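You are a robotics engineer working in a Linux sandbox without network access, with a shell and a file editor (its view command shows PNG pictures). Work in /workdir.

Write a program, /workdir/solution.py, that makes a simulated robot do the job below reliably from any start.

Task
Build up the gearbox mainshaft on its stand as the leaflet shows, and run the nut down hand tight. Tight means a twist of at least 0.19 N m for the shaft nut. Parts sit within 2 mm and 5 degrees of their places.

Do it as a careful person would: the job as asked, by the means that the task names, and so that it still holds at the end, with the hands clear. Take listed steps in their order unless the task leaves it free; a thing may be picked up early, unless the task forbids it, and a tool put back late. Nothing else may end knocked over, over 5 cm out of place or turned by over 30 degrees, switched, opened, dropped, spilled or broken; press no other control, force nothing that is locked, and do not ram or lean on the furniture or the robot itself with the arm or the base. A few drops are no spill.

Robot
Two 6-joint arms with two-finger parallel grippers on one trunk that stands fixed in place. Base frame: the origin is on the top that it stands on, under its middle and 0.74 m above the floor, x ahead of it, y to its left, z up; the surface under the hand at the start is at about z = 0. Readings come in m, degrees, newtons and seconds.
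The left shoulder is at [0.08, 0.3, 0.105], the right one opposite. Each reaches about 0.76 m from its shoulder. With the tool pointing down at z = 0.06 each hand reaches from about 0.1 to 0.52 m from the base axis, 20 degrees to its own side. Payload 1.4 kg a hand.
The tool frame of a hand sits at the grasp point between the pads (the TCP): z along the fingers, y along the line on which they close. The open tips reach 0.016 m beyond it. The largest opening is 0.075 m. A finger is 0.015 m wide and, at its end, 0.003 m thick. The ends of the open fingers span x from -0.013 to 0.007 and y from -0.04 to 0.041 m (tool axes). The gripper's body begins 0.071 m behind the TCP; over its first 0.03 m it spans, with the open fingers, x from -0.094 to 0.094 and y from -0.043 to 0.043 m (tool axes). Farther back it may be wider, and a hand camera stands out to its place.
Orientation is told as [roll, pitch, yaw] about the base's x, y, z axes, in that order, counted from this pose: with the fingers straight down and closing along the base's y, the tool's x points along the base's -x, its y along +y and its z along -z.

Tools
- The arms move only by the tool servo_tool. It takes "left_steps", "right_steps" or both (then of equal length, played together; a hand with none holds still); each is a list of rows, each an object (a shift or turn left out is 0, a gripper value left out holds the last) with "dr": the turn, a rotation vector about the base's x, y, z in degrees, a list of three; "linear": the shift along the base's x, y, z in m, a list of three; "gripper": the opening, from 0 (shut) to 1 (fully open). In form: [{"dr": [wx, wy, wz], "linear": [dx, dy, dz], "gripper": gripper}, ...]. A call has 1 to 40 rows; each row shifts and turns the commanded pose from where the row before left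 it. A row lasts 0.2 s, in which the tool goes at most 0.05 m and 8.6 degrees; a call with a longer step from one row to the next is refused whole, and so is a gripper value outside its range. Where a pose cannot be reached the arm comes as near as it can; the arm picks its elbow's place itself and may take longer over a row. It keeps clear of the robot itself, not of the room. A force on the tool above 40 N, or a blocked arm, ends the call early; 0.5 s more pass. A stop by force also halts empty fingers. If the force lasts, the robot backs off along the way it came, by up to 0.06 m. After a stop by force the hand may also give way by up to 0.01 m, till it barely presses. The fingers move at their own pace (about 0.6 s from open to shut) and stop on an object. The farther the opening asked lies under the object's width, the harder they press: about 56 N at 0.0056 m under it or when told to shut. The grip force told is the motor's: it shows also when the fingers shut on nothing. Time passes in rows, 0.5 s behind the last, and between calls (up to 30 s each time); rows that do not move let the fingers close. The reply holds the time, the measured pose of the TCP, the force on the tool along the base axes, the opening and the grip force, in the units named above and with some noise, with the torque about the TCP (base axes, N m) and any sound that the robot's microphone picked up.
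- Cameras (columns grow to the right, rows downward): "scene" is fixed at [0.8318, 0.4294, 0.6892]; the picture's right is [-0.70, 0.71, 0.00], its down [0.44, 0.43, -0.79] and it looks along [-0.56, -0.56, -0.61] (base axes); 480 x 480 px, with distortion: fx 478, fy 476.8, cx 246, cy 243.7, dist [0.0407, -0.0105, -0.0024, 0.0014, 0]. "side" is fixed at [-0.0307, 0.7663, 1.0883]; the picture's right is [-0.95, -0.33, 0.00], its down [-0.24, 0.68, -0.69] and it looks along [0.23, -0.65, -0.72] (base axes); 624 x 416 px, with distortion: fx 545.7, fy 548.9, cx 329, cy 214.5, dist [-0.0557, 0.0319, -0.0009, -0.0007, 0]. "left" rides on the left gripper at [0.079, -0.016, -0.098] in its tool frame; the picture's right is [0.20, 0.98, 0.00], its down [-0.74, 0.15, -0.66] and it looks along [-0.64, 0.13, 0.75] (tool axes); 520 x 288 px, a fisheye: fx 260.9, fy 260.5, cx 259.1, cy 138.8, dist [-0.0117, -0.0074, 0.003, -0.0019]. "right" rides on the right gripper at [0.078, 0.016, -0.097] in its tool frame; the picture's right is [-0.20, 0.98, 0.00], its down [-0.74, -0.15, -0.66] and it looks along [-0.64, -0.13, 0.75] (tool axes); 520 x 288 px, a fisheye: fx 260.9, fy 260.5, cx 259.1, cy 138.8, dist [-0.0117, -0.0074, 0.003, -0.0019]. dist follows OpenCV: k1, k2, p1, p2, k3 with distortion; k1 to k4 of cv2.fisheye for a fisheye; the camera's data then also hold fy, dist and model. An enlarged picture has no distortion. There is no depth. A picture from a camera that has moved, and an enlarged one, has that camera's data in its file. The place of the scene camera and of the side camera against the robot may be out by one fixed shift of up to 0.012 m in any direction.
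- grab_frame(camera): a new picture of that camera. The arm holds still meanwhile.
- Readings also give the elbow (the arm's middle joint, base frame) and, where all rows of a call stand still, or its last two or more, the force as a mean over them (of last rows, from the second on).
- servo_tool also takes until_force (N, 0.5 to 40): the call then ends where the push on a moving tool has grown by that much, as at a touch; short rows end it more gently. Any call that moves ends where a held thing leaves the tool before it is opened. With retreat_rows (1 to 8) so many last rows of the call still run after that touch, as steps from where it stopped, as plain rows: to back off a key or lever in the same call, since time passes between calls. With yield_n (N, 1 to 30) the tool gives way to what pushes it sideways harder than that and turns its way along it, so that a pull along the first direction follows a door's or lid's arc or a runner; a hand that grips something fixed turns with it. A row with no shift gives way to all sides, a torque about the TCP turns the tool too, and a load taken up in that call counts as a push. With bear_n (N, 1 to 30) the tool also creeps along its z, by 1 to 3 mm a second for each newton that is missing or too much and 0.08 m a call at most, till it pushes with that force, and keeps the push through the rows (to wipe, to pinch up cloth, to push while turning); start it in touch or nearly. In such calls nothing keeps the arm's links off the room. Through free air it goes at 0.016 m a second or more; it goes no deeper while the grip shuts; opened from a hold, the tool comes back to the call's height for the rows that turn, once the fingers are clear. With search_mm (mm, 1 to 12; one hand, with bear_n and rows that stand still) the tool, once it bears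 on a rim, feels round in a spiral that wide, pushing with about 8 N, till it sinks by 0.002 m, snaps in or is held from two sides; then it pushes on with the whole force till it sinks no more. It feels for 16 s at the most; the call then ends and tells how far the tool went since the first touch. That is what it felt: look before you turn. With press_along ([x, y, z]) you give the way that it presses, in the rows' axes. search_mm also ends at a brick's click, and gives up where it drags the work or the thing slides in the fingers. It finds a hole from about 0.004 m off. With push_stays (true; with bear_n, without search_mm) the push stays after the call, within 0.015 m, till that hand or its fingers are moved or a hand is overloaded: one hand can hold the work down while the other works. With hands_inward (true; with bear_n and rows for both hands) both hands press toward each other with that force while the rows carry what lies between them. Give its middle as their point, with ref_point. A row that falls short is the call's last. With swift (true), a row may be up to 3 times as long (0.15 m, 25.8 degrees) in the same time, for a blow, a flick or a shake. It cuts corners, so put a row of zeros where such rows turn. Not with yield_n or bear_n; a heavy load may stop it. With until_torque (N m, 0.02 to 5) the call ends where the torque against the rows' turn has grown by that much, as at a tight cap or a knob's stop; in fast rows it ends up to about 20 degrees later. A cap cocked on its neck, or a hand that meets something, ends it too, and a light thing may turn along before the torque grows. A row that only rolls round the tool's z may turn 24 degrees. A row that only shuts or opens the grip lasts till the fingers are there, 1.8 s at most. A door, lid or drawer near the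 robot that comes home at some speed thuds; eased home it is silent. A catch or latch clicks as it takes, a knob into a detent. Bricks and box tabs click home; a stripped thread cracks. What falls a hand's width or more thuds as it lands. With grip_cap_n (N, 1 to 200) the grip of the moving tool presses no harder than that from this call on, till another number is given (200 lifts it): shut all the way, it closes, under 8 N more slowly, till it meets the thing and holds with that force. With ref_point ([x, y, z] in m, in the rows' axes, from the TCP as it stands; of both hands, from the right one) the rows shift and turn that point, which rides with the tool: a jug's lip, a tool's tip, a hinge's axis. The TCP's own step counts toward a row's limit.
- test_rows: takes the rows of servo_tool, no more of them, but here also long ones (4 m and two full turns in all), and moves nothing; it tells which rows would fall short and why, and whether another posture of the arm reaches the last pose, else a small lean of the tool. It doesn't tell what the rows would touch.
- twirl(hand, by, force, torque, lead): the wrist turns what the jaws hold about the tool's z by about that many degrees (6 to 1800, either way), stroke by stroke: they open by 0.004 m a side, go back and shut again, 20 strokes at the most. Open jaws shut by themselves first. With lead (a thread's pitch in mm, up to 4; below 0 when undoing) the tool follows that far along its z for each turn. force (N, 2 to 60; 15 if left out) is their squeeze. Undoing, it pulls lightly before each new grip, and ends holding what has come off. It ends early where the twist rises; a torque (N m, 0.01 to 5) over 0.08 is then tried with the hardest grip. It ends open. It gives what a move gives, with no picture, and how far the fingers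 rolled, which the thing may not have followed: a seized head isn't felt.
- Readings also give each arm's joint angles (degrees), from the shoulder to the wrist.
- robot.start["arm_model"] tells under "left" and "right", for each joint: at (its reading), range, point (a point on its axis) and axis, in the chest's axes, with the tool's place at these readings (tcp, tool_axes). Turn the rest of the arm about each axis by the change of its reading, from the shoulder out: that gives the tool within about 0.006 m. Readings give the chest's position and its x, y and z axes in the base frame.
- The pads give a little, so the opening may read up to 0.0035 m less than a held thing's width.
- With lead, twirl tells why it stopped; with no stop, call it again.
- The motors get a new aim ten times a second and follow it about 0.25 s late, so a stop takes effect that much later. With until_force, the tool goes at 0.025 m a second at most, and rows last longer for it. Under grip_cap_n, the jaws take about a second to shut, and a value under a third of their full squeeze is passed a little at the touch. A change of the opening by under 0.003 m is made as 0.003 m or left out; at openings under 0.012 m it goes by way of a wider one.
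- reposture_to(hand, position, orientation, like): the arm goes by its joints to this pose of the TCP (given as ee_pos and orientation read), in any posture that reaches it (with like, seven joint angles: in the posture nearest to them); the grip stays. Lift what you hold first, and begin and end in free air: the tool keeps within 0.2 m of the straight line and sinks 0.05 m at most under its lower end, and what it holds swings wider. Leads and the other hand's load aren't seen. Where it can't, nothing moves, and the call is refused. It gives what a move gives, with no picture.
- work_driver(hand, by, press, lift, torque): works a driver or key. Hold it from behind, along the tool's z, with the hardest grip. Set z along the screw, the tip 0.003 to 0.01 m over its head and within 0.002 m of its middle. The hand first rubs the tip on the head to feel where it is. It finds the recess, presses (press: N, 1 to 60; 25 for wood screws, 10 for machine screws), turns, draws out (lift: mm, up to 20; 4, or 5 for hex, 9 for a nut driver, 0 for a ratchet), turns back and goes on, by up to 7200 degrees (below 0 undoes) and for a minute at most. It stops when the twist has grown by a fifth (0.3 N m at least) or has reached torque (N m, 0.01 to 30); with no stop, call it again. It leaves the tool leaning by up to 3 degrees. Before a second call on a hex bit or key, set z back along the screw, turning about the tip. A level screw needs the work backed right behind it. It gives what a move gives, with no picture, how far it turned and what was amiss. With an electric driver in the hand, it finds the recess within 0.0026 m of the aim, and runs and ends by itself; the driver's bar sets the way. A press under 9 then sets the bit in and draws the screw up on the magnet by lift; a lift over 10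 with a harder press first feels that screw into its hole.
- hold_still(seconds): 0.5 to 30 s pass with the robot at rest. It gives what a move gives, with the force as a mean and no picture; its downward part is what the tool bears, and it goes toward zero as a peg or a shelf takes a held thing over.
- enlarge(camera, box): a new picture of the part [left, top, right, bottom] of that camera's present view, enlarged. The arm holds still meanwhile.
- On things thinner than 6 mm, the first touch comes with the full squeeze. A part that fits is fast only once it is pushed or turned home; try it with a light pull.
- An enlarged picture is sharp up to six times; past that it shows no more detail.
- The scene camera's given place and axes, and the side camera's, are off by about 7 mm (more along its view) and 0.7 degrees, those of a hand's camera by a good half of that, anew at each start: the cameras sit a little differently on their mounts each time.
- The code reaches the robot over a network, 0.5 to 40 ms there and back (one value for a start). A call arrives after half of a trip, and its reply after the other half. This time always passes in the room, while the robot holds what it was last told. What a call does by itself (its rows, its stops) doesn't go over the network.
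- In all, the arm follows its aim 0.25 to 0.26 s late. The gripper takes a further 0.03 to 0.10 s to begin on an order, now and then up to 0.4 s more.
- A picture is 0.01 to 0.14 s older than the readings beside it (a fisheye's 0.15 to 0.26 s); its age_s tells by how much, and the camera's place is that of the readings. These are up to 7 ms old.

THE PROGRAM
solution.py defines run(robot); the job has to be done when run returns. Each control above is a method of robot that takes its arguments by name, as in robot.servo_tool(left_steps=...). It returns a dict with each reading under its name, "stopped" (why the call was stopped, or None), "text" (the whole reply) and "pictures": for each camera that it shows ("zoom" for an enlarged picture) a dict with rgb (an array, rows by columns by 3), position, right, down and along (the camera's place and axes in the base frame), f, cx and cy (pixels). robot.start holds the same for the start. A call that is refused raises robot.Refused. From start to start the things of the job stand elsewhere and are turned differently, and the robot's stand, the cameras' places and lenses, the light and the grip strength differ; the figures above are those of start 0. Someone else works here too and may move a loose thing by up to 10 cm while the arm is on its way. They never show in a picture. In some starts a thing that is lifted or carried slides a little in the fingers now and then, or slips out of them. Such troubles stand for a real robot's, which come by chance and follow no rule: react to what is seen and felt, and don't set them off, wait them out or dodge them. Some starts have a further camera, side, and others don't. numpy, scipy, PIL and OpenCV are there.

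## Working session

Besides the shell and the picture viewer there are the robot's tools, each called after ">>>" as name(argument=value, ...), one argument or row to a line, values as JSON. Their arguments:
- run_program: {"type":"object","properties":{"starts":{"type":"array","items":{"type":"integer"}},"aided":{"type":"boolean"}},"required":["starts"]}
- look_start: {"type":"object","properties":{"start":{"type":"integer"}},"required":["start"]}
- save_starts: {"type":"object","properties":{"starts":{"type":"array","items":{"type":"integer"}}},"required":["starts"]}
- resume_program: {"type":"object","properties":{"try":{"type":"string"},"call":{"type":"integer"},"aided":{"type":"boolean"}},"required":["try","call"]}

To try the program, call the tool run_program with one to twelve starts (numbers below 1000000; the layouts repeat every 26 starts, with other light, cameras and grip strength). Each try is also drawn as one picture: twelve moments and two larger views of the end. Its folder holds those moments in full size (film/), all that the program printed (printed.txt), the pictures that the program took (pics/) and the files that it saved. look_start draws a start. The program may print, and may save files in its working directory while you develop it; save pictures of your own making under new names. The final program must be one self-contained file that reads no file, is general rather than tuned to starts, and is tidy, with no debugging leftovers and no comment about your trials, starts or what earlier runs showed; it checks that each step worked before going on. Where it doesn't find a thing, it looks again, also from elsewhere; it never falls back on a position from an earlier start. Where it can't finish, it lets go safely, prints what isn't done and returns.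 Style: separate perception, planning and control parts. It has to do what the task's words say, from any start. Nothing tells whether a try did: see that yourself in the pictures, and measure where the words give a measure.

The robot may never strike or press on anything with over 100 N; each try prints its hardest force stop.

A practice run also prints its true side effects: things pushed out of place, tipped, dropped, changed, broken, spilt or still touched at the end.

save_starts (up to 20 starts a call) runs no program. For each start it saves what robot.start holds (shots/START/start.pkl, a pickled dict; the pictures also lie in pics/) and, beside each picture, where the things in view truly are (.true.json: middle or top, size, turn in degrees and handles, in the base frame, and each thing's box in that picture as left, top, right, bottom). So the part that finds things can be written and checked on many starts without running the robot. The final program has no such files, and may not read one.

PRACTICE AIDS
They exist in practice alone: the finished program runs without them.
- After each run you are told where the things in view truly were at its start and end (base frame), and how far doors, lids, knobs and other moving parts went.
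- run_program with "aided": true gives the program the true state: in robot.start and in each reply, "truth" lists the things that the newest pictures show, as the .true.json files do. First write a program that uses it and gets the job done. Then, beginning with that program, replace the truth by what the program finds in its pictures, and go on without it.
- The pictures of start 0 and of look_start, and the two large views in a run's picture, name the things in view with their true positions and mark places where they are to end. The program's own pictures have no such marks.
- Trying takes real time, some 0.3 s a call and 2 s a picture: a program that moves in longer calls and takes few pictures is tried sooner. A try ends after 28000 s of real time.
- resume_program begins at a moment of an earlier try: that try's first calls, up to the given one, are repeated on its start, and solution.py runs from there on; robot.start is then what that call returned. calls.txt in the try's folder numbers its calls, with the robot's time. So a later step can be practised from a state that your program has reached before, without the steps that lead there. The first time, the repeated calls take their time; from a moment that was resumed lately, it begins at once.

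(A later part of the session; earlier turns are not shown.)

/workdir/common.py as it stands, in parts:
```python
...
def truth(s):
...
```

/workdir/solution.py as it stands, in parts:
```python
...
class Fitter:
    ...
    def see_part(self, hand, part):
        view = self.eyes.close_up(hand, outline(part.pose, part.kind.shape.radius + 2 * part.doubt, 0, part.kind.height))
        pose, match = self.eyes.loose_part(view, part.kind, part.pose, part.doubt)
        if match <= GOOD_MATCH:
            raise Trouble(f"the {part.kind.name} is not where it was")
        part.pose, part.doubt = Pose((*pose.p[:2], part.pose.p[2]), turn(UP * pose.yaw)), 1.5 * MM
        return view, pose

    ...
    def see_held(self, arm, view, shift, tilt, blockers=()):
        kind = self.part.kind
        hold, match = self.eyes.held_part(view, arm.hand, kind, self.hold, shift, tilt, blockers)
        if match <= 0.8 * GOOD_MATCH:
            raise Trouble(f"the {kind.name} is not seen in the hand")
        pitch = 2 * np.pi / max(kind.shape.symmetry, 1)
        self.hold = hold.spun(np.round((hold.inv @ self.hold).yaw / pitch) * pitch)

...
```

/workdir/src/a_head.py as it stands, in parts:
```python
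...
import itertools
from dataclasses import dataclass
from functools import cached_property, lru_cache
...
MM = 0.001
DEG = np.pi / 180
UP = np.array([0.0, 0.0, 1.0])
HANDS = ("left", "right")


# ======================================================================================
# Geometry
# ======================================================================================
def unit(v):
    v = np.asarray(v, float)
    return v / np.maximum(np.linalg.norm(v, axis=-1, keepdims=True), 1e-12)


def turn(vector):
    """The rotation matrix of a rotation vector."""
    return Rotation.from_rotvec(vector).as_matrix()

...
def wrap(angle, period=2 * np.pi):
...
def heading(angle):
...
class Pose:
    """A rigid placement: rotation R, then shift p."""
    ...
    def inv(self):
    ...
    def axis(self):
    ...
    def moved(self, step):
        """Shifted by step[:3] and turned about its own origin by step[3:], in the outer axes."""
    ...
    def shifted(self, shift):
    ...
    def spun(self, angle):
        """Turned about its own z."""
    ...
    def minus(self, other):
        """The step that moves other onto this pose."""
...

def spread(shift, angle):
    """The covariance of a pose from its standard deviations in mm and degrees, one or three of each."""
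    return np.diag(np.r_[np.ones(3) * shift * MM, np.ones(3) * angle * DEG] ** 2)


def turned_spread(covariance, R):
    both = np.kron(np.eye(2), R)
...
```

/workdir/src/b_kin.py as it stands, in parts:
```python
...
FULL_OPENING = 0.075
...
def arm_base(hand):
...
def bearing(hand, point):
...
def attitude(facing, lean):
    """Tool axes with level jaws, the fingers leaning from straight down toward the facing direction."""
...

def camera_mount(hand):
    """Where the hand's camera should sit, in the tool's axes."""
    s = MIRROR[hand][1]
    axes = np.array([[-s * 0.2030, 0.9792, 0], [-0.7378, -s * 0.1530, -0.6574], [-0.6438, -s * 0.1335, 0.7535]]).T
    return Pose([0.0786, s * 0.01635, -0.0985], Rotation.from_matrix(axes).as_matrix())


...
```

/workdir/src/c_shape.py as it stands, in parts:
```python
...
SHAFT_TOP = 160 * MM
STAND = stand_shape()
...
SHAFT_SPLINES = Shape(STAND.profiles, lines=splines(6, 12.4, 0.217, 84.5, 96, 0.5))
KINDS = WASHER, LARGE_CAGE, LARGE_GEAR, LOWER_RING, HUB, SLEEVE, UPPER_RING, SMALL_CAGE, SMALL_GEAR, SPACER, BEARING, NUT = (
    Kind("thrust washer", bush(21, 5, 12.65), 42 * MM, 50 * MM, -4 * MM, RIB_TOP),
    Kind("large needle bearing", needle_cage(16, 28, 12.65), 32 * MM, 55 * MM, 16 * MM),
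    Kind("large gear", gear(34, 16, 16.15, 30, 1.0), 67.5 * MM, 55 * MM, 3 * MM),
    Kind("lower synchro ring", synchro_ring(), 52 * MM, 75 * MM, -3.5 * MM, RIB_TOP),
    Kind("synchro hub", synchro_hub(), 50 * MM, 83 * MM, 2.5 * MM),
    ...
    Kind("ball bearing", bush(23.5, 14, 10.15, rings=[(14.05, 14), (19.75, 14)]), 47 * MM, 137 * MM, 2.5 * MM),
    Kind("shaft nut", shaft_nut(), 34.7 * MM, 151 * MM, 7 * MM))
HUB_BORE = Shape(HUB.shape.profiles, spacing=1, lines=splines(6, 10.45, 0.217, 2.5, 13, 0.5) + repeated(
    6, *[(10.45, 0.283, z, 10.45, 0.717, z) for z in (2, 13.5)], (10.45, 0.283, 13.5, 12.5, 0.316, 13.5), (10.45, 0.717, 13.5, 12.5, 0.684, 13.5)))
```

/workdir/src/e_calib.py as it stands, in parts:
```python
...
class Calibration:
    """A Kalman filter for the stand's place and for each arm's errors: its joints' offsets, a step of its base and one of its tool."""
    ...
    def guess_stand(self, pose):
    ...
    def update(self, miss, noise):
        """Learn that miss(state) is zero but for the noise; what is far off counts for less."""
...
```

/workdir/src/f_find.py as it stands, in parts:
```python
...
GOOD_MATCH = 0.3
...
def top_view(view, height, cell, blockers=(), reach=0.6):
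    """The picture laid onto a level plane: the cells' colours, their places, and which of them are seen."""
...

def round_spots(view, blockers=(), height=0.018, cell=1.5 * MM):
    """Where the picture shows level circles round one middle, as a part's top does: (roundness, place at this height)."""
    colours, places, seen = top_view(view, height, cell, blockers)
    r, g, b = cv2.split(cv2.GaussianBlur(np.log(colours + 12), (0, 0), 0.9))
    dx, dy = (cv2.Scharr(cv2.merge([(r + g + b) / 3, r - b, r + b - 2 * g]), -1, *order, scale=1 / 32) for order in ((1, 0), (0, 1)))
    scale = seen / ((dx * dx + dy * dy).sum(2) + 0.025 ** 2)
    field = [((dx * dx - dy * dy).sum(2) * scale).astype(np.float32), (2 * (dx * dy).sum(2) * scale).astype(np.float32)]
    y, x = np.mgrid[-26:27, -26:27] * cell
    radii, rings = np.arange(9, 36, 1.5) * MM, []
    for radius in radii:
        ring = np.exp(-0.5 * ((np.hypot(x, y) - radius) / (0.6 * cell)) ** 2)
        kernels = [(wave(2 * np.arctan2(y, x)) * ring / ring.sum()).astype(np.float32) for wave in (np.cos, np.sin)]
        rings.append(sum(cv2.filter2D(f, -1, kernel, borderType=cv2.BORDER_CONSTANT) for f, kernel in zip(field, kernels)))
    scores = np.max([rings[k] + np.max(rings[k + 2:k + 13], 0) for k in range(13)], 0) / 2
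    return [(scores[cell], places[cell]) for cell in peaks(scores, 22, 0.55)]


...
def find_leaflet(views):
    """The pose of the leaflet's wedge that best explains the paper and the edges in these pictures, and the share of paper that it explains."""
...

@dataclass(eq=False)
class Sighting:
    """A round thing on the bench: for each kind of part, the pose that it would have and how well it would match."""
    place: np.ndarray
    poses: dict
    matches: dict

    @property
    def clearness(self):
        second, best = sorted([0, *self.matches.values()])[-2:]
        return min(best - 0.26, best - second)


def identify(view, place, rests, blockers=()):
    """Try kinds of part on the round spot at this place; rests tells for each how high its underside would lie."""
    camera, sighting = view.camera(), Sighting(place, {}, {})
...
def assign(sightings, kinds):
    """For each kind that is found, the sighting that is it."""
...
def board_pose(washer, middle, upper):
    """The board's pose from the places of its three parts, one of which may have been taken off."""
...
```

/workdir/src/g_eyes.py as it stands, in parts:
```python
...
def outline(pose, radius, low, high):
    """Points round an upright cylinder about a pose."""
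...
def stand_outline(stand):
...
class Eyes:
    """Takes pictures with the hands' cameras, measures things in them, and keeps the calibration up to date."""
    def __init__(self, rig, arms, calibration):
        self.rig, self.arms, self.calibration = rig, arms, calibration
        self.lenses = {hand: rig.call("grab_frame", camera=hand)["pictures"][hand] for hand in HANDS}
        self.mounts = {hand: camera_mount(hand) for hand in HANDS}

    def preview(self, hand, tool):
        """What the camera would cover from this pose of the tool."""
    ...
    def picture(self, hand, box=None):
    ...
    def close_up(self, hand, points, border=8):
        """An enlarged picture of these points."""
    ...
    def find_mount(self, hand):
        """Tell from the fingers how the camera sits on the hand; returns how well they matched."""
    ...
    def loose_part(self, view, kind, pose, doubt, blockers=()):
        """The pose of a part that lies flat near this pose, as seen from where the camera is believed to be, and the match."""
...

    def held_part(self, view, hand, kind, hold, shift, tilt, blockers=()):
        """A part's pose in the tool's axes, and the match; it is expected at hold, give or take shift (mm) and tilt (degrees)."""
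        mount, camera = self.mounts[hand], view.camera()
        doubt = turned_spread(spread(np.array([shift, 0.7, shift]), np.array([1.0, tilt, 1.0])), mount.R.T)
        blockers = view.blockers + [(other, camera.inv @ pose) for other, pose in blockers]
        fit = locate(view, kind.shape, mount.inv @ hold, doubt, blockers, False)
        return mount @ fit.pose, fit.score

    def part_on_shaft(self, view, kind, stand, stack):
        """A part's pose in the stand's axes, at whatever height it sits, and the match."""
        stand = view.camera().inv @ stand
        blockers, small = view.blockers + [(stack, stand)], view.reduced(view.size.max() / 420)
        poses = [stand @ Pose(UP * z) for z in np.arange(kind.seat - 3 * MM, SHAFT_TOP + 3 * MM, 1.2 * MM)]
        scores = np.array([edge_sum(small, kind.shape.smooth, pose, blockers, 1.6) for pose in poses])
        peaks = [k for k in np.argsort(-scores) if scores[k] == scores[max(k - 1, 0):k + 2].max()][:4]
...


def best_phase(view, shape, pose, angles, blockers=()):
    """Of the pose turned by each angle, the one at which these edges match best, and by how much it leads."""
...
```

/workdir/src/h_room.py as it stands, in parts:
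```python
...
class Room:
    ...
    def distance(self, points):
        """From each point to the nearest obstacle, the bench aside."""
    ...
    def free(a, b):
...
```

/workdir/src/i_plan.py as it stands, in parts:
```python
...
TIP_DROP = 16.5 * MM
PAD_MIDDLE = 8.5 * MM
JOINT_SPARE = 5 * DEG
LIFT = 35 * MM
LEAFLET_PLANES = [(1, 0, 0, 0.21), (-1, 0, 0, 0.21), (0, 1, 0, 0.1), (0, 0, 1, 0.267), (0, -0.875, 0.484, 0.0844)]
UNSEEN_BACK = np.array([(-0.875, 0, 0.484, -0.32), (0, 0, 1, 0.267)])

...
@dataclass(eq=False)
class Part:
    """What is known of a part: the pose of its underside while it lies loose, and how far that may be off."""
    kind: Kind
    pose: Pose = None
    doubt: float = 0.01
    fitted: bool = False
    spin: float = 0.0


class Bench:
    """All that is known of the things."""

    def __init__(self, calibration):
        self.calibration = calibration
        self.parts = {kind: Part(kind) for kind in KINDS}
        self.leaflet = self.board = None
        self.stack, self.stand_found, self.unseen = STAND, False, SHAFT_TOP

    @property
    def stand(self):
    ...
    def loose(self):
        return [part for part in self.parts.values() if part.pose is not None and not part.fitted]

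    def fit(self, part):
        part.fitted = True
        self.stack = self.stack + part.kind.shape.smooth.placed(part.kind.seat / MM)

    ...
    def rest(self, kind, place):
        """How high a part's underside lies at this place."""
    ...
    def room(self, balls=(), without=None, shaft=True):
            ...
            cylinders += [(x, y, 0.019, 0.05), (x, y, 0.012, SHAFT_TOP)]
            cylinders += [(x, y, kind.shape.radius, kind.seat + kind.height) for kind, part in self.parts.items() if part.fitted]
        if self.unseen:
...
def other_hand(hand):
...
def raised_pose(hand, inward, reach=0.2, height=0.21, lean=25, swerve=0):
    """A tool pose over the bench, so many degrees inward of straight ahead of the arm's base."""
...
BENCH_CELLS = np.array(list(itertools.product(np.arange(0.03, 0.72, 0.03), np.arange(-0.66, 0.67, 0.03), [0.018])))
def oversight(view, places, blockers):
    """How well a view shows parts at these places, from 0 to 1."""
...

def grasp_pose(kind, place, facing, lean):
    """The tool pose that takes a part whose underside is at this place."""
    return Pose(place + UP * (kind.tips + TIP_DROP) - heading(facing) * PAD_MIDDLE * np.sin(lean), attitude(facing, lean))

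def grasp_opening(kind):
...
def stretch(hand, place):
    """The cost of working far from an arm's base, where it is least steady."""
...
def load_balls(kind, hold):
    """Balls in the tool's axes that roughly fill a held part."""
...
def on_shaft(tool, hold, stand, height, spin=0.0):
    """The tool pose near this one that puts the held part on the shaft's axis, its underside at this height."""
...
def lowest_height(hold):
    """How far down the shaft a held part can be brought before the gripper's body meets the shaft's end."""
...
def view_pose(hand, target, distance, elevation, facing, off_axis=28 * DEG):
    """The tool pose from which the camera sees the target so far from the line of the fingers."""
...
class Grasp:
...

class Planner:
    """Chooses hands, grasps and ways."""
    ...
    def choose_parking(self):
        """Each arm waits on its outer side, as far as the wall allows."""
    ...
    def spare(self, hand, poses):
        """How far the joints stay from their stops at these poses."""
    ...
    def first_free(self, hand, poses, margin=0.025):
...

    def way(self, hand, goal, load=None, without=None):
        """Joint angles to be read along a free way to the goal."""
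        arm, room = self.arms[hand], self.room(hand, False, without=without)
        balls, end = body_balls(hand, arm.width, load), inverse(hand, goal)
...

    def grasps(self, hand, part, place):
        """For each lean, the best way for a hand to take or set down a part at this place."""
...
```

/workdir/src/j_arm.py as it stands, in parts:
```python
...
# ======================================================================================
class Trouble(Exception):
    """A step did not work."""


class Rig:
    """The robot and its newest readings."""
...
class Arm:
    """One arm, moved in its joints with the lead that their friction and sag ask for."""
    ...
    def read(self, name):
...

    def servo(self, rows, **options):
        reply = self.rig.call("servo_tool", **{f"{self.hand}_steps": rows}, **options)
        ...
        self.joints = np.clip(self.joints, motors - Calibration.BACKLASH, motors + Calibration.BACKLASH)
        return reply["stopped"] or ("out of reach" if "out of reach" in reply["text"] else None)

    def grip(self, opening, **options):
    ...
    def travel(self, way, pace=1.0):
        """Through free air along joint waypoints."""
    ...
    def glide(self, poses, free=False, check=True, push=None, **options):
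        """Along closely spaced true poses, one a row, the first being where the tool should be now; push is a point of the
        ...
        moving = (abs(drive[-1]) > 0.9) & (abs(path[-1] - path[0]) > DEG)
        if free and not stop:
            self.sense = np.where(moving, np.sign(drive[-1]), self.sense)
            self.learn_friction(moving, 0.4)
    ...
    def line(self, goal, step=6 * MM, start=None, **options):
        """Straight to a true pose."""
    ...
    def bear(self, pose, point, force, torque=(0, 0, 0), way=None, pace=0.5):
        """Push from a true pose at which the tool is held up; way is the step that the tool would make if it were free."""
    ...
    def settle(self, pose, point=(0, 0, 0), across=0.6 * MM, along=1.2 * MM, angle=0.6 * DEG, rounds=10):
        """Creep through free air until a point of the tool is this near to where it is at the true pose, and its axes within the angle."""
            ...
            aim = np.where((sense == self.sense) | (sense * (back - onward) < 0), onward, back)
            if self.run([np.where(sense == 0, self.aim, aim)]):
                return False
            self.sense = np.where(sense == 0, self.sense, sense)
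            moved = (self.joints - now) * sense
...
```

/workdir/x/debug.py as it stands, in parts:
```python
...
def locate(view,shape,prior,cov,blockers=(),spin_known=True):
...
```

```bash
cd /workdir && cp src/k_job.py x/k_job_old.txt && cat > src/k_job.py <<'E'
# ======================================================================================
# Control: moving about and looking round
# ======================================================================================
class Worker:
    """The robot with all that it knows; part is the part in a hand, and hold its pose in the tool's axes."""

    def __init__(self, robot):
        self.rig, self.calibration = Rig(robot), Calibration()
        self.arms = {hand: Arm(self.rig, hand, self.calibration) for hand in HANDS}
        self.eyes = Eyes(self.rig, self.arms, self.calibration)
        self.bench = Bench(self.calibration)
        self.planner = Planner(self.bench, self.arms)
        self.part = self.hold = None
        self.hand = HANDS[0]

    @property
    def arm(self):
        """The arm at work."""
        return self.arms[self.hand]

    def go(self, hand, pose, pace=1.0):
        load = load_balls(self.part.kind, self.hold) if self.part and hand == self.hand else None
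        self.arms[hand].travel(self.planner.way(hand, pose, load), pace)

    def park(self, hand):
        if np.linalg.norm(self.arms[hand].pose.p - self.planner.parking[hand].p) > 0.03:
            self.go(hand, self.planner.parking[hand])

    def take_turn(self, hand):
        self.park(other_hand(hand))
        self.hand = hand

    def visit(self, hand, pose):
        """Take an empty hand to a pose; tells whether it got there."""
        try:
            self.take_turn(hand)
            self.go(hand, pose)
        except Trouble:
            return False
        return True


class Scout(Worker):
    """Finds the stand, the leaflet and the parts."""

    def draw_back(self, hand):
        arm = self.arms[hand]
        if arm.width < FULL_OPENING - 3 * MM:
            arm.grip(FULL_OPENING)
        self.eyes.find_mount(hand)
        arm.line(Pose(arm.pose.p + (-0.02, 0, 0.07), attitude(0, 18 * DEG)), 0.012, free=True)
        arm.line(self.planner.parking[hand], 0.015, free=True)

    def find_stand(self, views):
        """Look for the stand with each hand, which also tells how its camera leans; the pictures are added to the views."""
        for hand in HANDS:
            for lookout in [(40,), (20,), (60,), (0,), (80,), (30, 0.26, 0.21, 20), (55, 0.26, 0.21, 20)]:
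                if self.visit(hand, raised_pose(hand, *lookout)):
                    views.append(self.eyes.picture(hand))
                    if self.eyes.find_stand(hand, views[-1], self.bench.stand_found):
                        self.bench.stand_found = True
                        break
        if not self.bench.stand_found:
            raise Trouble("the stand is not to be seen")
        self.bench.unseen = 0.045

    def study_stand(self, hand):
        """Measure the stand from three sides, to learn the arm's errors and how the shaft's splines lie."""
        for swerve in np.array([0, 35, -35]) * DEG:
            pose = self.planner.viewpoint(hand, self.bench.stand(UP * 0.07), swerve, (0.24, 0.28, 0.33))
            if pose and self.visit(hand, pose):
                view = self.eyes.close_up(hand, stand_outline(self.bench.stand), 16)
                stand, match = self.eyes.stand(view, STAND)
                if match > GOOD_MATCH:
                    turned, lead = best_phase(view, SHAFT_SPLINES, stand, (0, np.pi / 2))
                    self.bench.spline_votes += lead * np.cos(2 * (turned.yaw - stand.yaw))

    def look_over(self, sightings, reach=0.6):
        """Add the round things that the working hand's camera shows, and that are not known yet, to the sightings."""
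        blockers = self.bench.blockers()
        for place in round_spots(self.eyes.picture(self.hand), blockers, reach):
            earlier = [other for other in sightings if np.linalg.norm(other.place - place) < 0.035]
            if self.bench.explains(place) or any(other.clear for other in earlier):
                continue
            view = self.eyes.close_up(self.hand, outline(Pose(place), 0.04, -0.025, 0.015), 4)
            sighting = identify(view, place, {kind: self.bench.rest(kind, place) for kind in KINDS}, blockers)
            if all(sighting.lead > other.lead for other in earlier):
                sightings[:] = [other for other in sightings if other not in earlier] + [sighting]
        return assign(sightings, self.bench.unfitted())

    def note(self, found):
        """Take over where parts were sighted; a part that has a place keeps it unless it was clearly seen elsewhere."""
        changed = [kind for kind, sighting in found.items()
                   if self.bench.parts[kind].pose is None or (sighting.clear and sighting.kind is kind)]
        for kind in changed:
            self.bench.parts[kind].lies_at(found[kind].poses[kind], 5 * MM)
        return changed

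    def search(self, kinds, around=None):
        """Look over the bench, first round this place, till these parts are found; tells whether they were."""
        need = np.ones(len(BENCH_CELLS)) if around is None else np.exp(-np.linalg.norm(BENCH_CELLS - around, axis=1) / 0.08) + 0.003
        lookouts, blockers, sightings, found = self.planner.lookouts(), self.bench.blockers(), [], {}
        covers = np.array([oversight(self.eyes.preview(hand, pose), BENCH_CELLS, blockers) for hand, pose in lookouts])
        for look in range(min(26, len(lookouts))):
            missing = any(kind not in found for kind in kinds)
            unclear = [found[kind].place for kind in kinds if kind in found and not found[kind].clear and look < 18]
            if not missing and not unclear:
                break
            wanted = need * missing / need.sum()
            for place in unclear:
                wanted[np.linalg.norm(BENCH_CELLS - place, axis=1).argmin()] += 0.05
            effort = [1 + 2 * np.linalg.norm(pose.p - self.arms[hand].pose.p) for hand, pose in lookouts]
            k = (covers @ wanted / effort).argmax()
            if self.visit(*lookouts[k]):
                need, found = need * (1 - covers[k]), self.look_over(sightings)
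            covers[k] = 0
        self.note(found)
        return all(kind in found for kind in kinds)

    def find_again(self, part):
        """Look for a part that is not where it was; if need be, for all loose parts anew."""
        if not self.search([part.kind], part.last_place):
            for other in self.bench.loose():
                other.lose()
            self.bench.unseen = 0.045
            self.search(self.bench.unfitted())
            self.bench.unseen = 0
        if part.pose is None:
            raise Hopeless(f"the {part.kind.name} is not to be seen")

    def get_ready(self):
        views = []
        for hand in HANDS:
            self.draw_back(hand)
            views.append(self.eyes.picture(hand))
        self.find_stand(views)
        for hand in HANDS:
            self.study_stand(hand)
        leaflet, share = find_leaflet(views)
        if share > 0.35:
            self.bench.leaflet = leaflet
            self.planner.choose_parking()
        self.search(KINDS)
        on_board = [self.bench.parts[kind].pose for kind in (WASHER, LOWER_RING, UPPER_RING)]
        if all(on_board):
            self.bench.board = board_pose(*(pose.p for pose in on_board))
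        self.bench.unseen = 0
E
cat > src/l_carry.py <<'E'
# ======================================================================================
# Control: taking parts and setting them down
# ======================================================================================
class Carrier(Scout):
    """Picks parts up, watches them in the hand, and hands them over by way of the bench."""

    def see_part(self, part):
        """The picture of a loose part, and its pose as seen from where the camera is believed to be."""
        view = self.eyes.close_up(self.hand, outline(part.pose, part.kind.shape.radius + 2 * part.doubt, 0, part.kind.height))
        pose, match = self.eyes.loose_part(view, part.kind, part.pose, part.doubt)
        if match <= GOOD_MATCH:
            part.lose()
            raise Trouble(f"the {part.kind.name} is not where it was")
        part.lies_at(Pose((*pose.p[:2], part.pose.p[2]), turn(UP * pose.yaw)), 1.5 * MM)
        return view, pose

    def held_outline(self):
        return outline(self.arm.pose @ self.hold, self.part.kind.shape.radius + 2 * MM, -3 * MM, self.part.kind.height + 2 * MM)

    def see_held(self, view, blockers=()):
        """Measure how the part sits in the fingers; it may have slid."""
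        kind = self.part.kind
        if not self.grips(kind):
            raise Trouble(f"the {kind.name} has left the fingers")
        hold, match = self.eyes.held_part(view, self.hand, kind, self.hold, blockers)
        if match <= 0.8 * GOOD_MATCH:
            raise Trouble(f"the {kind.name} is not seen in the hand")
        pitch = 2 * np.pi / max(kind.shape.symmetry, 1)
        self.hold = hold.spun(np.round((hold.inv @ self.hold).yaw / pitch) * pitch)

    def grips(self, kind):
        return kind.width - 6.5 * MM < self.arm.width < kind.width + 2.5 * MM

    def close_on(self, part, pose):
        """Shut the fingers on the part, which is at this pose."""
        hold = self.arm.pose.inv @ pose
        hold.p[1] = 0
        self.arm.grip(0)
        if not self.grips(part.kind):
            raise Trouble(f"the fingers did not close on the {part.kind.name}")
        self.part, self.hold = part, hold
        part.lose()

    def pick(self, part, grasp):
        self.take_turn(grasp.hand)
        arm, kind = self.arm, part.kind
        arm.grip(grasp_opening(kind))
        tool = grasp_pose(kind, part.pose.p, grasp.facing, grasp.lean)
        self.go(arm.hand, tool.shifted(-tool.axis * 0.06))
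        if self.note(self.look_over([], 0.3)):
            raise Changed("a part has been moved")
        view, first = self.see_part(part)
        if kind is HUB:
            first = best_phase(view, HUB_BORE, first, np.array([0, 20, 40]) * DEG)[0]
        facing = grasp.facing + (wrap(first.yaw + NUT_FLATS - grasp.facing, 60 * DEG) if kind is NUT else 0)
        tool = grasp_pose(kind, first.p, facing, grasp.lean)
        clear = -tool.axis * (kind.height - tip_height(kind, first.p) + 4 * MM) / np.cos(grasp.lean)
        arm.line(tool.shifted(clear + UP * 3 * MM), free=True)
        _, pose = self.see_part(part)
        tool = grasp_pose(kind, pose.p, facing, grasp.lean)
        arm.settle(tool.shifted(clear), across=1.2 * MM, along=2 * MM, angle=DEG)
        arm.line(tool.shifted(UP * 1.5 * MM), 4 * MM, free=True)
        arm.settle(tool, (0, 0, PAD_MIDDLE), 0.9 * MM, 0.7 * MM, 0.7 * DEG)
        if kind is HUB:
            pose = pose.spun(np.round((pose.inv @ first).yaw / (20 * DEG)) * 20 * DEG)
        self.close_on(part, pose)
        arm.line(arm.pose.shifted(UP * LIFT), free=True)
        self.see_held(self.eyes.close_up(arm.hand, self.held_outline()))

    def put_down(self, place, facing):
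        arm, part = self.arm, self.part
        tool = on_shaft(Pose(R=attitude(facing, self.lean)), self.hold, Pose(place), 0)
        self.go(arm.hand, tool.shifted(UP * LIFT), 0.6)
        self.see_held(self.eyes.close_up(arm.hand, self.held_outline()))
        tool = on_shaft(tool, self.hold, Pose(place), 0)
        arm.line(tool.shifted(UP * 8 * MM), 4 * MM, free=True)
        arm.settle(tool.shifted(UP * 4 * MM), self.hold.p, 3 * MM, 2 * MM, 1.5 * DEG)
        arm.line(arm.pose.shifted(-UP * 7 * MM), 2 * MM)
        part.lies_at(Pose((*(arm.pose @ self.hold).p[:2], place[2])), 4 * MM)
        self.open_hand()
        arm.line(arm.pose.shifted(-arm.pose.axis * 0.05), free=True)
        self.see_part(part)

    @property
    def lean(self):
        """How far the hand leans when the part in it is level."""
        return np.arccos(-self.hold.axis[2])

    def open_hand(self):
        self.arm.grip(grasp_opening(self.part.kind) if self.part else FULL_OPENING)
        self.part = self.hold = None

    def fetch(self, part):
        """Get the part into a hand that can fit it."""
        if part.pose is None:
            self.find_again(part)
        grasp, place, facing = self.planner.fetching(part)
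        try:
            self.pick(part, grasp)
        except Trouble:
            part.failed.append(grasp)
            raise
        if place is not None:
            self.put_down(place, facing)
            self.fetch(part)
E
cat > src/m_fit.py <<'E'
# ======================================================================================
# Control: fitting a part on the shaft
# ======================================================================================
ENTRIES = {WASHER: 99 * MM, LARGE_CAGE: 99 * MM, LARGE_GEAR: 83 * MM, LOWER_RING: 83 * MM, HUB: 99 * MM, SLEEVE: 99 * MM,
           UPPER_RING: 101.5 * MM, SMALL_GEAR: 125 * MM}
LET_GO = {LOWER_RING: 1.5 * MM, UPPER_RING: 2.5 * MM}
PUSH_FITS = (LARGE_CAGE, SMALL_CAGE, BEARING)
SPLINE_PITCH = {HUB: 60 * DEG, SLEEVE: 20 * DEG}


class Fitter(Carrier):
    """Brings the held part down the shaft, and checks where it sits."""

    def sight(self, level):
        """Measure the held part and the shaft in one picture; level is the height of what the part meets next. Returns the stand's pose."""
        stand, stack = self.bench.stand, self.bench.stack
        view = self.eyes.close_up(self.hand, np.vstack([self.held_outline(), outline(stand, 0.02, level - 0.035, level)]))
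        self.see_held(view, [(stack, stand)])
        stand, match = self.eyes.stand(view, stack, [(self.part.kind.shape, self.arm.pose @ self.hold)])
        if match <= GOOD_MATCH:
            raise Trouble("the shaft is not seen from the hand")
        return stand

    def height(self, stand):
        return stand.inv((self.arm.pose @ self.hold).p)[2]

    def mating_turn(self, stand):
        """The least turn about the shaft that puts the held part's splines into the gaps."""
        kind, yaw = self.part.kind, (stand.inv @ self.arm.pose @ self.hold).yaw
        if kind not in SPLINE_PITCH:
            return 0.0
        return wrap(30 * DEG * (self.bench.spline_votes > 0) + 10 * DEG * (kind is SLEEVE) - yaw, SPLINE_PITCH[kind])

    def line_up(self, level, across):
        """Bring the held part onto the shaft's axis, just over this level."""
        arm = self.arm
        for _ in range(3):
            stand = self.sight(level)
            goal = on_shaft(arm.pose, self.hold, stand, level + 3 * MM, self.mating_turn(stand))
            change = goal.minus(arm.pose)
            if max(np.linalg.norm(change[:3]) / (6 * MM), np.linalg.norm(change[3:]) / (3 * DEG)) > 1:
                arm.line(goal.shifted(UP * MM), 4 * MM, free=True)
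            arm.settle(goal, self.hold.p, across)
            if np.linalg.norm(change[:2]) < 6 * MM and np.linalg.norm(change[3:]) < 5 * DEG:
                break
        return stand

    def lower(self, stand, height):
        """Down the shaft's axis; returns how far short of the height the part stays."""
        start, top = self.arm.pose, self.height(stand)
        levels = np.linspace(top, height, int(max(top - height, 0) / 0.014) + 2)
        for upper, under in zip(levels, levels[1:]):
            stop = self.arm.line(start.shifted(stand.axis * (under - top)), 2.5 * MM, start.shifted(stand.axis * (upper - top)))
            if stop or self.height(stand) > under + 4 * MM:
                break
        return self.height(stand) - height

    def press(self, stand, height, limit):
        """Push the held part down with a growing force; returns how far short of the height it stays."""
        start, force = on_shaft(self.arm.pose, self.hold, stand, 0), 4.0
        level = self.height(stand)
        while force <= limit and level > height:
            stop = self.arm.bear(start.shifted(stand.axis * level), self.hold.p, -stand.axis * force, way=np.r_[-stand.axis * 3 * MM, 0, 0, 0])
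            before, level = level, self.height(stand)
            force += limit if stop else 4 if before - level < 1.5 * MM else 0
        self.arm.bear(start.shifted(stand.axis * level), self.hold.p, np.zeros(3))
        return self.height(stand) - height

    def wriggle(self, stand):
        """Circle and turn a part that has caught, pushing lightly, till it sinks."""
        level, tool = self.height(stand), self.arm.pose
        reach = SPLINE_PITCH.get(self.part.kind, 8 * DEG) / 2 + 2 * DEG
        corners = np.array([0, 5 * DEG, -5 * DEG, reach, -reach, 0])
        spins = np.concatenate([np.arange(a, b, np.sign(b - a) * DEG) for a, b in zip(corners, corners[1:])])
        poses = [on_shaft(tool, self.hold, stand, level, spin).shifted(heading(0.7 * k) * min(0.5 + 0.08 * k, 2.5) * MM) for k, spin in enumerate(spins)]
        for first in range(0, len(poses) - 1, 4):
            if self.arm.glide(poses[first:first + 5], push=(self.hold.p, -stand.axis * 5)) or self.height(stand) < level - 2.5 * MM:
                break
        self.arm.bear(on_shaft(self.arm.pose, self.hold, stand, self.height(stand)), self.hold.p, np.zeros(3))

    def sink(self, stand, height, force=0):
        """Bring the part down to this height, and push it there with this force; tells whether it got there."""
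        for attempt in range(3):
            if attempt:
                stand = self.sight(self.height(stand))
                if self.height(stand) < height + 2 * MM:
                    return True
                self.wriggle(stand)
            short = self.lower(stand, height)
            if force:
                short = self.press(stand, max(height - 2 * MM, lowest_height(self.hold) + 2 * MM), force) - 2 * MM
            if short < 3.5 * MM:
                return True
        return False

    def come_over_shaft(self, facing):
        """Carry the held part to just over the shaft's end; returns the stand's pose."""
        self.go(self.hand, on_shaft(Pose(R=attitude(facing, self.lean)), self.hold, self.bench.stand, SHAFT_TOP + 0.014), 0.6)
        return self.line_up(SHAFT_TOP, 1.2 * MM if self.part.kind in ENTRIES else 0.8 * MM)

    def thread_on(self):
        kind = self.part.kind
        approach = self.planner.approach(self.hand, kind, self.lean)
        if approach is None:
            raise Trouble(f"the {kind.name} cannot be brought over the shaft")
        self.seat(self.come_over_shaft(approach.facing))

    def seat(self, stand):
        """From wherever the held part is on the shaft down to its seat, or as far as the hand can go."""
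        kind = self.part.kind
        if kind in ENTRIES and self.height(stand) > ENTRIES[kind] - 3 * MM:
            if not self.sink(stand, ENTRIES[kind] + 6 * MM):
                raise Trouble(f"the {kind.name} does not go down the shaft")
            stand = self.line_up(ENTRIES[kind], 0.6 * MM)
        height = max(kind.seat + LET_GO.get(kind, 0.5 * MM), lowest_height(self.hold))
        self.sink(stand, height, 0 if kind in LET_GO else 36 if kind in PUSH_FITS else 16)
        if kind is HUB:
            self.bench.spline_votes = -np.cos(18 * (stand.inv @ self.arm.pose @ self.hold).yaw)

    def let_go(self):
        """Leave the held part on the shaft."""
        self.part.level = self.height(self.bench.stand)
        self.open_hand()
        self.back_off()

    def back_off(self):
        tool = self.arm.pose
        self.arm.line(tool.shifted(-tool.axis * 0.03 - unit(tool.axis * (1, 1, 0)) * 0.035), 8 * MM, free=True)

    def see_fitted(self, kind):
        """The stand's pose, a part's pose on it, and how well that matches."""
        stand, stack = self.bench.stand, self.bench.stack
        level = self.bench.parts[kind].level or kind.seat
        view = self.eyes.close_up(self.hand, outline(stand, 0.036, kind.seat - 0.03, max(level, kind.seat) + kind.height + 0.025))
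        stand, _ = self.eyes.stand(view, stack, [(kind.shape, stand @ Pose(UP * z)) for z in (kind.seat, level)])
        return stand, *self.eyes.part_on_shaft(view, kind, stand, stack)

    def find_on_shaft(self, part, here=True):
        """The stand's pose and the part's pose on it, or None for the latter; looks from elsewhere unless it is plainly home."""
        kind, seen = part.kind, [self.see_fitted(part.kind)] if here else []
        for swerve in np.array([25, -25]) * DEG:
            if any(match > GOOD_MATCH and is_home(kind, pose) for _, pose, match in seen):
                break
            pose = self.planner.viewpoint(self.hand, self.bench.stand(UP * (kind.seat + 0.02)), swerve, (0.2, 0.24, 0.28))
            if pose and self.visit(self.hand, pose):
                seen.append(self.see_fitted(kind))
        stand, pose, match = max(seen, key=lambda sight: sight[2] + 0.05 * is_home(kind, sight[1]), default=(self.bench.stand, None, 0))
        part.level = pose.p[2] if match > 0.8 * GOOD_MATCH else None
        return stand, pose if part.level else None

    def take_on_shaft(self, part, facing, lean):
        """Grip a part that sits on the shaft; returns the stand's pose."""
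        arm, kind = self.arm, part.kind
        arm.grip(grasp_opening(kind))
        tool = grasp_pose(kind, self.bench.stand(UP * part.level), facing, lean)
        self.go(arm.hand, tool.shifted(-tool.axis * 0.03 - heading(facing) * 0.035))
        stand, pose, match = self.see_fitted(kind)
        if match <= 0.8 * GOOD_MATCH:
            raise Trouble(f"the {kind.name} is not seen on the shaft")
        tool = grasp_pose(kind, stand(UP * pose.p[2]), facing, lean)
        tool = tool.shifted(UP * max(0, lowest_height(tool.inv @ stand @ pose) - pose.p[2]))
        arm.line(tool.shifted(UP * MM), 4 * MM, free=True)
        arm.settle(tool, (0, 0, PAD_MIDDLE), 0.9 * MM, MM, DEG)
        self.close_on(part, stand @ pose)
        return self.sight(pose.p[2])

    def fit(self, part):
        """Take a part from wherever it is to its seat."""
        if part.level:
            approach = self.planner.best_approach(part.kind)
            self.take_turn(approach.hand)
            self.seat(self.take_on_shaft(part, approach.facing, approach.lean))
        else:
            if self.part is None:
                self.fetch(part)
            self.thread_on()
        self.let_go()
        _, pose = self.find_on_shaft(part)
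        if pose is None or not is_home(part.kind, pose):
            raise Trouble(f"the {part.kind.name} is not seen on its seat")


def is_home(kind, pose):
    """Whether a part at this pose on the stand sits in its place."""
    return abs(pose.p[2] - kind.seat) < 1.4 * MM and pose.axis[2] > np.cos(3.5 * DEG)
E
cat > src/n_nut.py <<'E'
# ======================================================================================
# Control: the nut, and the whole job
# ======================================================================================
TIGHT = 0.42
ATTEMPTS = 7


class Builder(Fitter):
    """Fits the parts in their order, runs the nut down, and recovers from what goes wrong."""

    def nut_pose(self, stand, height, facing, lean):
        return grasp_pose(NUT, stand(UP * height), facing, lean)

    def stroke(self, stand, height, last, lean):
        """Turn the held nut clockwise till the hand faces the last way; returns the twist (N m) that it met beyond running free."""
        arm, first = self.arm, facing_of(self.arm.pose)
        last = first + wrap(last - first)
        middle, twists = self.nut_pose(stand, 0, 0, lean).inv(stand.p), []
        step = 45 * DEG if height > NUT.seat + 1.6 * MM else 10 * DEG
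        while first > last + DEG and max(twists, default=0) < TIGHT:
            goal = max(first - (5 * DEG if twists and twists[-1] > 0.12 else step), last)
            stop = arm.glide([self.nut_pose(stand, height, a, lean) for a in np.linspace(first, goal, int((first - goal) / (5 * DEG)) + 2)],
                             push=(middle, -UP * 3))
            twists.append(arm.twist_about(middle) - NUT_RUNNING)
            first = goal if not stop else last
        arm.bear(self.nut_pose(stand, height, facing_of(arm.pose), lean), middle, np.zeros(3))
        return max(twists, default=0)

    def run_nut_down(self, part):
        """Stroke by stroke, with a look at the nut after each, till it is tight on its seat."""
        twist = 0.0
        if part.level:
            sweep = self.planner.best_sweep()
            self.take_turn(sweep.hand)
            self.arm.grip(grasp_opening(NUT))
            tool = self.nut_pose(self.bench.stand, part.level, sweep.first, sweep.lean)
            self.go(self.hand, tool.shifted(UP * 0.03))
        else:
            if self.part is None:
                self.fetch(part)
            sweep = self.planner.sweep(self.hand, self.lean)
            if sweep is None:
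                raise Trouble("the nut cannot be turned from there")
            stand = self.come_over_shaft(sweep.first)
            self.lower(stand, SHAFT_TOP - 3 * MM)
            part.level = SHAFT_TOP
            twist = self.stroke(stand, SHAFT_TOP - MM, sweep.last, sweep.lean)
        arm, levels = self.arm, []
        while True:
            if self.part:
                self.open_hand()
                arm.glide([self.nut_pose(stand, part.level + MM, a, sweep.lean)
                           for a in np.linspace(facing_of(arm.pose), facing_of(arm.pose) + wrap(sweep.first - facing_of(arm.pose)), 22)], free=True)
            stand, pose, match = self.see_fitted(NUT)
            if match <= GOOD_MATCH:
                raise Trouble("the nut is not seen on the shaft")
            part.level = pose.p[2]
            levels.append(part.level)
            if twist >= TIGHT and is_home(NUT, pose):
                return self.back_off()
            if len(levels) > 6 and levels[-1] > levels[-7] - 0.6 * MM or len(levels) > 50:
                raise Trouble("the nut does not run down")
            facing = sweep.first - ((sweep.first - (stand @ pose).yaw - NUT_FLATS + 8 * DEG) % (60 * DEG) - 8 * DEG)
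            tool = self.nut_pose(stand, part.level, facing, sweep.lean)
            if np.linalg.norm(tool.minus(arm.pose) / ([5 * MM] * 3 + [5 * DEG] * 3)) > 1:
                arm.line(tool.shifted(UP * MM), free=True)
            arm.settle(tool, tool.inv(stand(UP * part.level)), 1.2 * MM, angle=DEG)
            self.close_on(part, stand @ pose)
            part.level = levels[-1]
            twist = self.stroke(stand, part.level, sweep.last, sweep.lean)

    def recover(self, part):
        """After a step that failed: let go where that is safe, draw back, and find out where the part is."""
        held = self.part is not None and self.grips(part.kind)
        place = self.bench.stand.inv((self.arm.pose @ self.hold).p) if self.part else self.bench.stand.inv(self.arm.pose.p)
        at_shaft = np.hypot(*place[:2]) < 0.03
        if held and at_shaft and place[2] < SHAFT_TOP - 3 * MM:
            self.let_go()
        elif held:
            self.arm.line(self.arm.pose.shifted(UP * (0.02 if at_shaft else 0.005)), free=True)
            self.put_down(*self.planner.resting_place(self.hand, part, self.lean))
            return
        else:
            if self.part:
                part.last_place = self.arm.pose.p * (1, 1, 0)
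            self.part = None
            self.open_hand()
            if at_shaft:
                self.back_off()
            elif self.arm.pose.p[2] < 0.06:
                self.arm.line(self.arm.pose.shifted(-self.arm.pose.axis * 0.05), free=True)
        if part.pose is None and (part.level or at_shaft):
            self.find_on_shaft(part, at_shaft)

    def mount(self, part):
        for _ in range(ATTEMPTS):
            try:
                self.run_nut_down(part) if part.kind is NUT else self.fit(part)
                return self.bench.fit(part)
            except Changed:
                continue
            except Trouble as trouble:
                print(f"{trouble}; trying again")
            try:
                self.recover(part)
            except Trouble as trouble:
                print(f"{trouble} while recovering")
        raise Hopeless(f"the {part.kind.name} could not be fitted")

    def stand_down(self):
        """Let go of what is held, and take both hands clear."""
        for step in (lambda: self.part and self.recover(self.part), lambda: self.park(self.hand), lambda: self.park(other_hand(self.hand))):
            try:
                step()
            except Trouble as trouble:
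                print(f"{trouble} while drawing back")

    def build(self):
        try:
            self.get_ready()
            for part in self.bench.parts.values():
                self.mount(part)
            print("The mainshaft is built up and its nut is tight.")
        except (Trouble, Hopeless) as trouble:
            print(f"Stopped: {trouble}. Not fitted: {', '.join(kind.name for kind in self.bench.unfitted())}.")
        finally:
            self.stand_down()


def run(robot):
    Builder(robot).build()
E
python3 - <<'E'
def sub(f,a,b,n=1):
    s=open(f).read(); assert s.count(a)>=1,(f,a); open(f,'w').write(s.replace(a,b) if n==0 else s.replace(a,b,n))
sub('src/j_arm.py','''class Trouble(Exception):
    """A step did not work."""


''','')
sub('src/a_head.py','HANDS = ("left", "right")\n','''HANDS = ("left", "right")


class Trouble(Exception):
    """A step did not work, and may be tried again."""


class Changed(Exception):
    """Things are not where they were when a step was planned."""


class Hopeless(Exception):
    """The job cannot go on."""
''')
sub('src/a_head.py','\n\n\n\n\ndef spread','\n\n\ndef spread')
sub('src/b_kin.py','def camera_mount','''def facing_of(tool):
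    return np.arctan2(-tool.R[0, 1], tool.R[1, 1])


def camera_mount''')
sub('src/c_shape.py','34.7 * MM, 151 * MM, 7 * MM))','33 * MM, 151.4 * MM, 7 * MM))\nNUT_FLATS = 30 * DEG')
sub('src/f_find.py','def round_spots(view, blockers=(), height=0.018, cell=1.5 * MM):','def round_spots(view, blockers, reach, height=0.018, cell=1.5 * MM):')
sub('src/f_find.py',"as a part's top does: (roundness, place at this height).","as a part's top does; the places are at this height.")
sub('src/f_find.py','top_view(view, height, cell, blockers)','top_view(view, height, cell, blockers, reach)')
sub('src/f_find.py','[(scores[cell], places[cell]) for cell','[places[cell] for cell')
sub('src/f_find.py','''    def clearness(self):
        second, best = sorted([0, *self.matches.values()])[-2:]
        return min(best - 0.26, best - second)
''','''    def kind(self):
        return max(self.matches, key=self.matches.get)

    @property
    def lead(self):
        """By how much the best match beats the next one, and chance."""
        second, best = sorted([0.26, *self.matches.values()])[-2:]
        return best - second if best > 0.26 else second - best

    @property
    def clear(self):
        return self.lead > 0.08
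''')
s=open('src/g_eyes.py').read()
a=s.index('    def held_part'); b=s.index('    def part_on_shaft')
s=s[:a]+'''    def held_part(self, view, hand, kind, hold, blockers=()):
        """A part's pose in the tool's axes, and the match; it is expected at hold, and sought farther off if it does not match there."""
        mount, camera = self.mounts[hand], view.camera()
        blockers = view.blockers + [(other, camera.inv @ pose) for other, pose in blockers]

        def near(pose, shift, tilt):
            doubt = turned_spread(spread(np.array([shift, 0.7, shift]), np.array([1.0, tilt, 1.0])), mount.R.T)
            return locate(view, kind.shape, mount.inv @ pose, doubt, blockers, False)

        fit = near(hold, 2.5, 3)
        if fit.score < 0.85 * self.held_matches.get(kind, 0.6):
            fit = max([fit] + [near(hold.moved(np.array([0, 0, 0, 0, a, 0]) * DEG), 5, 6) for a in (0, -10, 10, -20, 20)], key=lambda fit: fit.score)
        self.held_matches[kind] = fit.score
        return mount @ fit.pose, fit.score

'''+s[b:]
s=s.replace("        self.mounts = {hand: camera_mount(hand) for hand in HANDS}\n","        self.mounts = {hand: camera_mount(hand) for hand in HANDS}\n        self.held_matches = {}\n")
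open('src/g_eyes.py','w').write(s)
s=open('src/i_plan.py').read()
a=s.index('@dataclass(eq=False)\nclass Part'); b=s.index('class Bench')
s=s[:a]+'''class Part:
    """What is known of a part: the pose of its underside on the bench and how far that may be off, or its level on the shaft."""

    def __init__(self, kind):
        self.kind, self.fitted, self.failed = kind, False, []
        self.pose = self.doubt = self.level = self.last_place = None

    def lies_at(self, pose, doubt):
        self.pose, self.doubt, self.last_place, self.level = pose, doubt, pose.p, None

    def lose(self):
        self.pose = self.level = None


'''+s[b:]
s=s.replace("STAND, False, SHAFT_TOP\n","STAND, False, SHAFT_TOP\n        self.spline_votes = 0.0\n")
s=s.replace('''if part.pose is not None and not part.fitted]

    def fit(self, part):
        part.fitted = True
''','''if part.pose is not None]

    def unfitted(self):
        return [kind for kind, part in self.parts.items() if not part.fitted]

    def explains(self, place):
        """Whether a round spot at this place belongs to a part that is known to lie there."""
        return any(np.linalg.norm((part.pose.p - place)[:2]) < part.kind.shape.radius + 0.012 for part in self.loose())

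    def fit(self, part):
        part.fitted, part.level = True, part.kind.seat
''')
s=s.replace("[(x, y, kind.shape.radius, kind.seat + kind.height) for kind, part in self.parts.items() if part.fitted]","[(x, y, kind.shape.radius, part.level + kind.height) for kind, part in self.parts.items() if part.level]")
s=s.replace('''def grasp_pose(kind, place, facing, lean):
    """The tool pose that takes a part whose underside is at this place."""
    return Pose(place + UP * (kind.tips + TIP_DROP)''','''def tip_height(kind, place):
    """How far over a part's underside the fingertips take it; under it only where it is raised off the bench."""
    return kind.tips if place[2] > 0.012 else max(kind.tips, 0.3 * MM)


def grasp_pose(kind, place, facing, lean):
    """The tool pose that takes a part whose underside is at this place."""
    return Pose(place + UP * (tip_height(kind, place) + TIP_DROP)''')
s=s.replace('''    def way(self, hand, goal, load=None, without=None):''','''    def viewpoint(self, hand, target, swerve, distances):
        """A free pose from which the hand's camera sees the target, so far round from the side of the arm's base."""
        return self.first_free(hand, (view_pose(hand, target, distance, elevation * DEG, bearing(hand, target) + swerve * share, 32 * DEG)
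                                      for share in (1, 0.5) for distance in distances for elevation in (35, 25, 45)), 0.035)

    def way(self, hand, goal, load=None):''').replace("self.room(hand, False, without=without)","self.room(hand, False)")
s=s.replace('''class Planner:''','''@dataclass
class Sweep:
    """The ways that a hand faces at the beginning and at the end of a stroke on the nut."""
    hand: str
    first: float
    last: float
    lean: float
    cost: float


def cheapest(options):
    return min(filter(None, options), key=lambda option: option.cost, default=None)


class Planner:''')
a=s.index('    def grasps(self')
s=s[:a]+'''    def grasp(self, hand, part, place, lean):
        """The best way for a hand that leans so to take or set down a part at this place, or None."""
        kind, room, options = part.kind, self.room(hand, without=part), []
        swerves = np.arange(-100, 101, 10) * DEG
        if kind is NUT and part.pose and np.allclose(part.pose.p, place):
            swerves = wrap(part.pose.yaw + NUT_FLATS - bearing(hand, place), 60 * DEG) + np.arange(-120, 121, 60) * DEG
        for swerve in sorted(swerves, key=abs):
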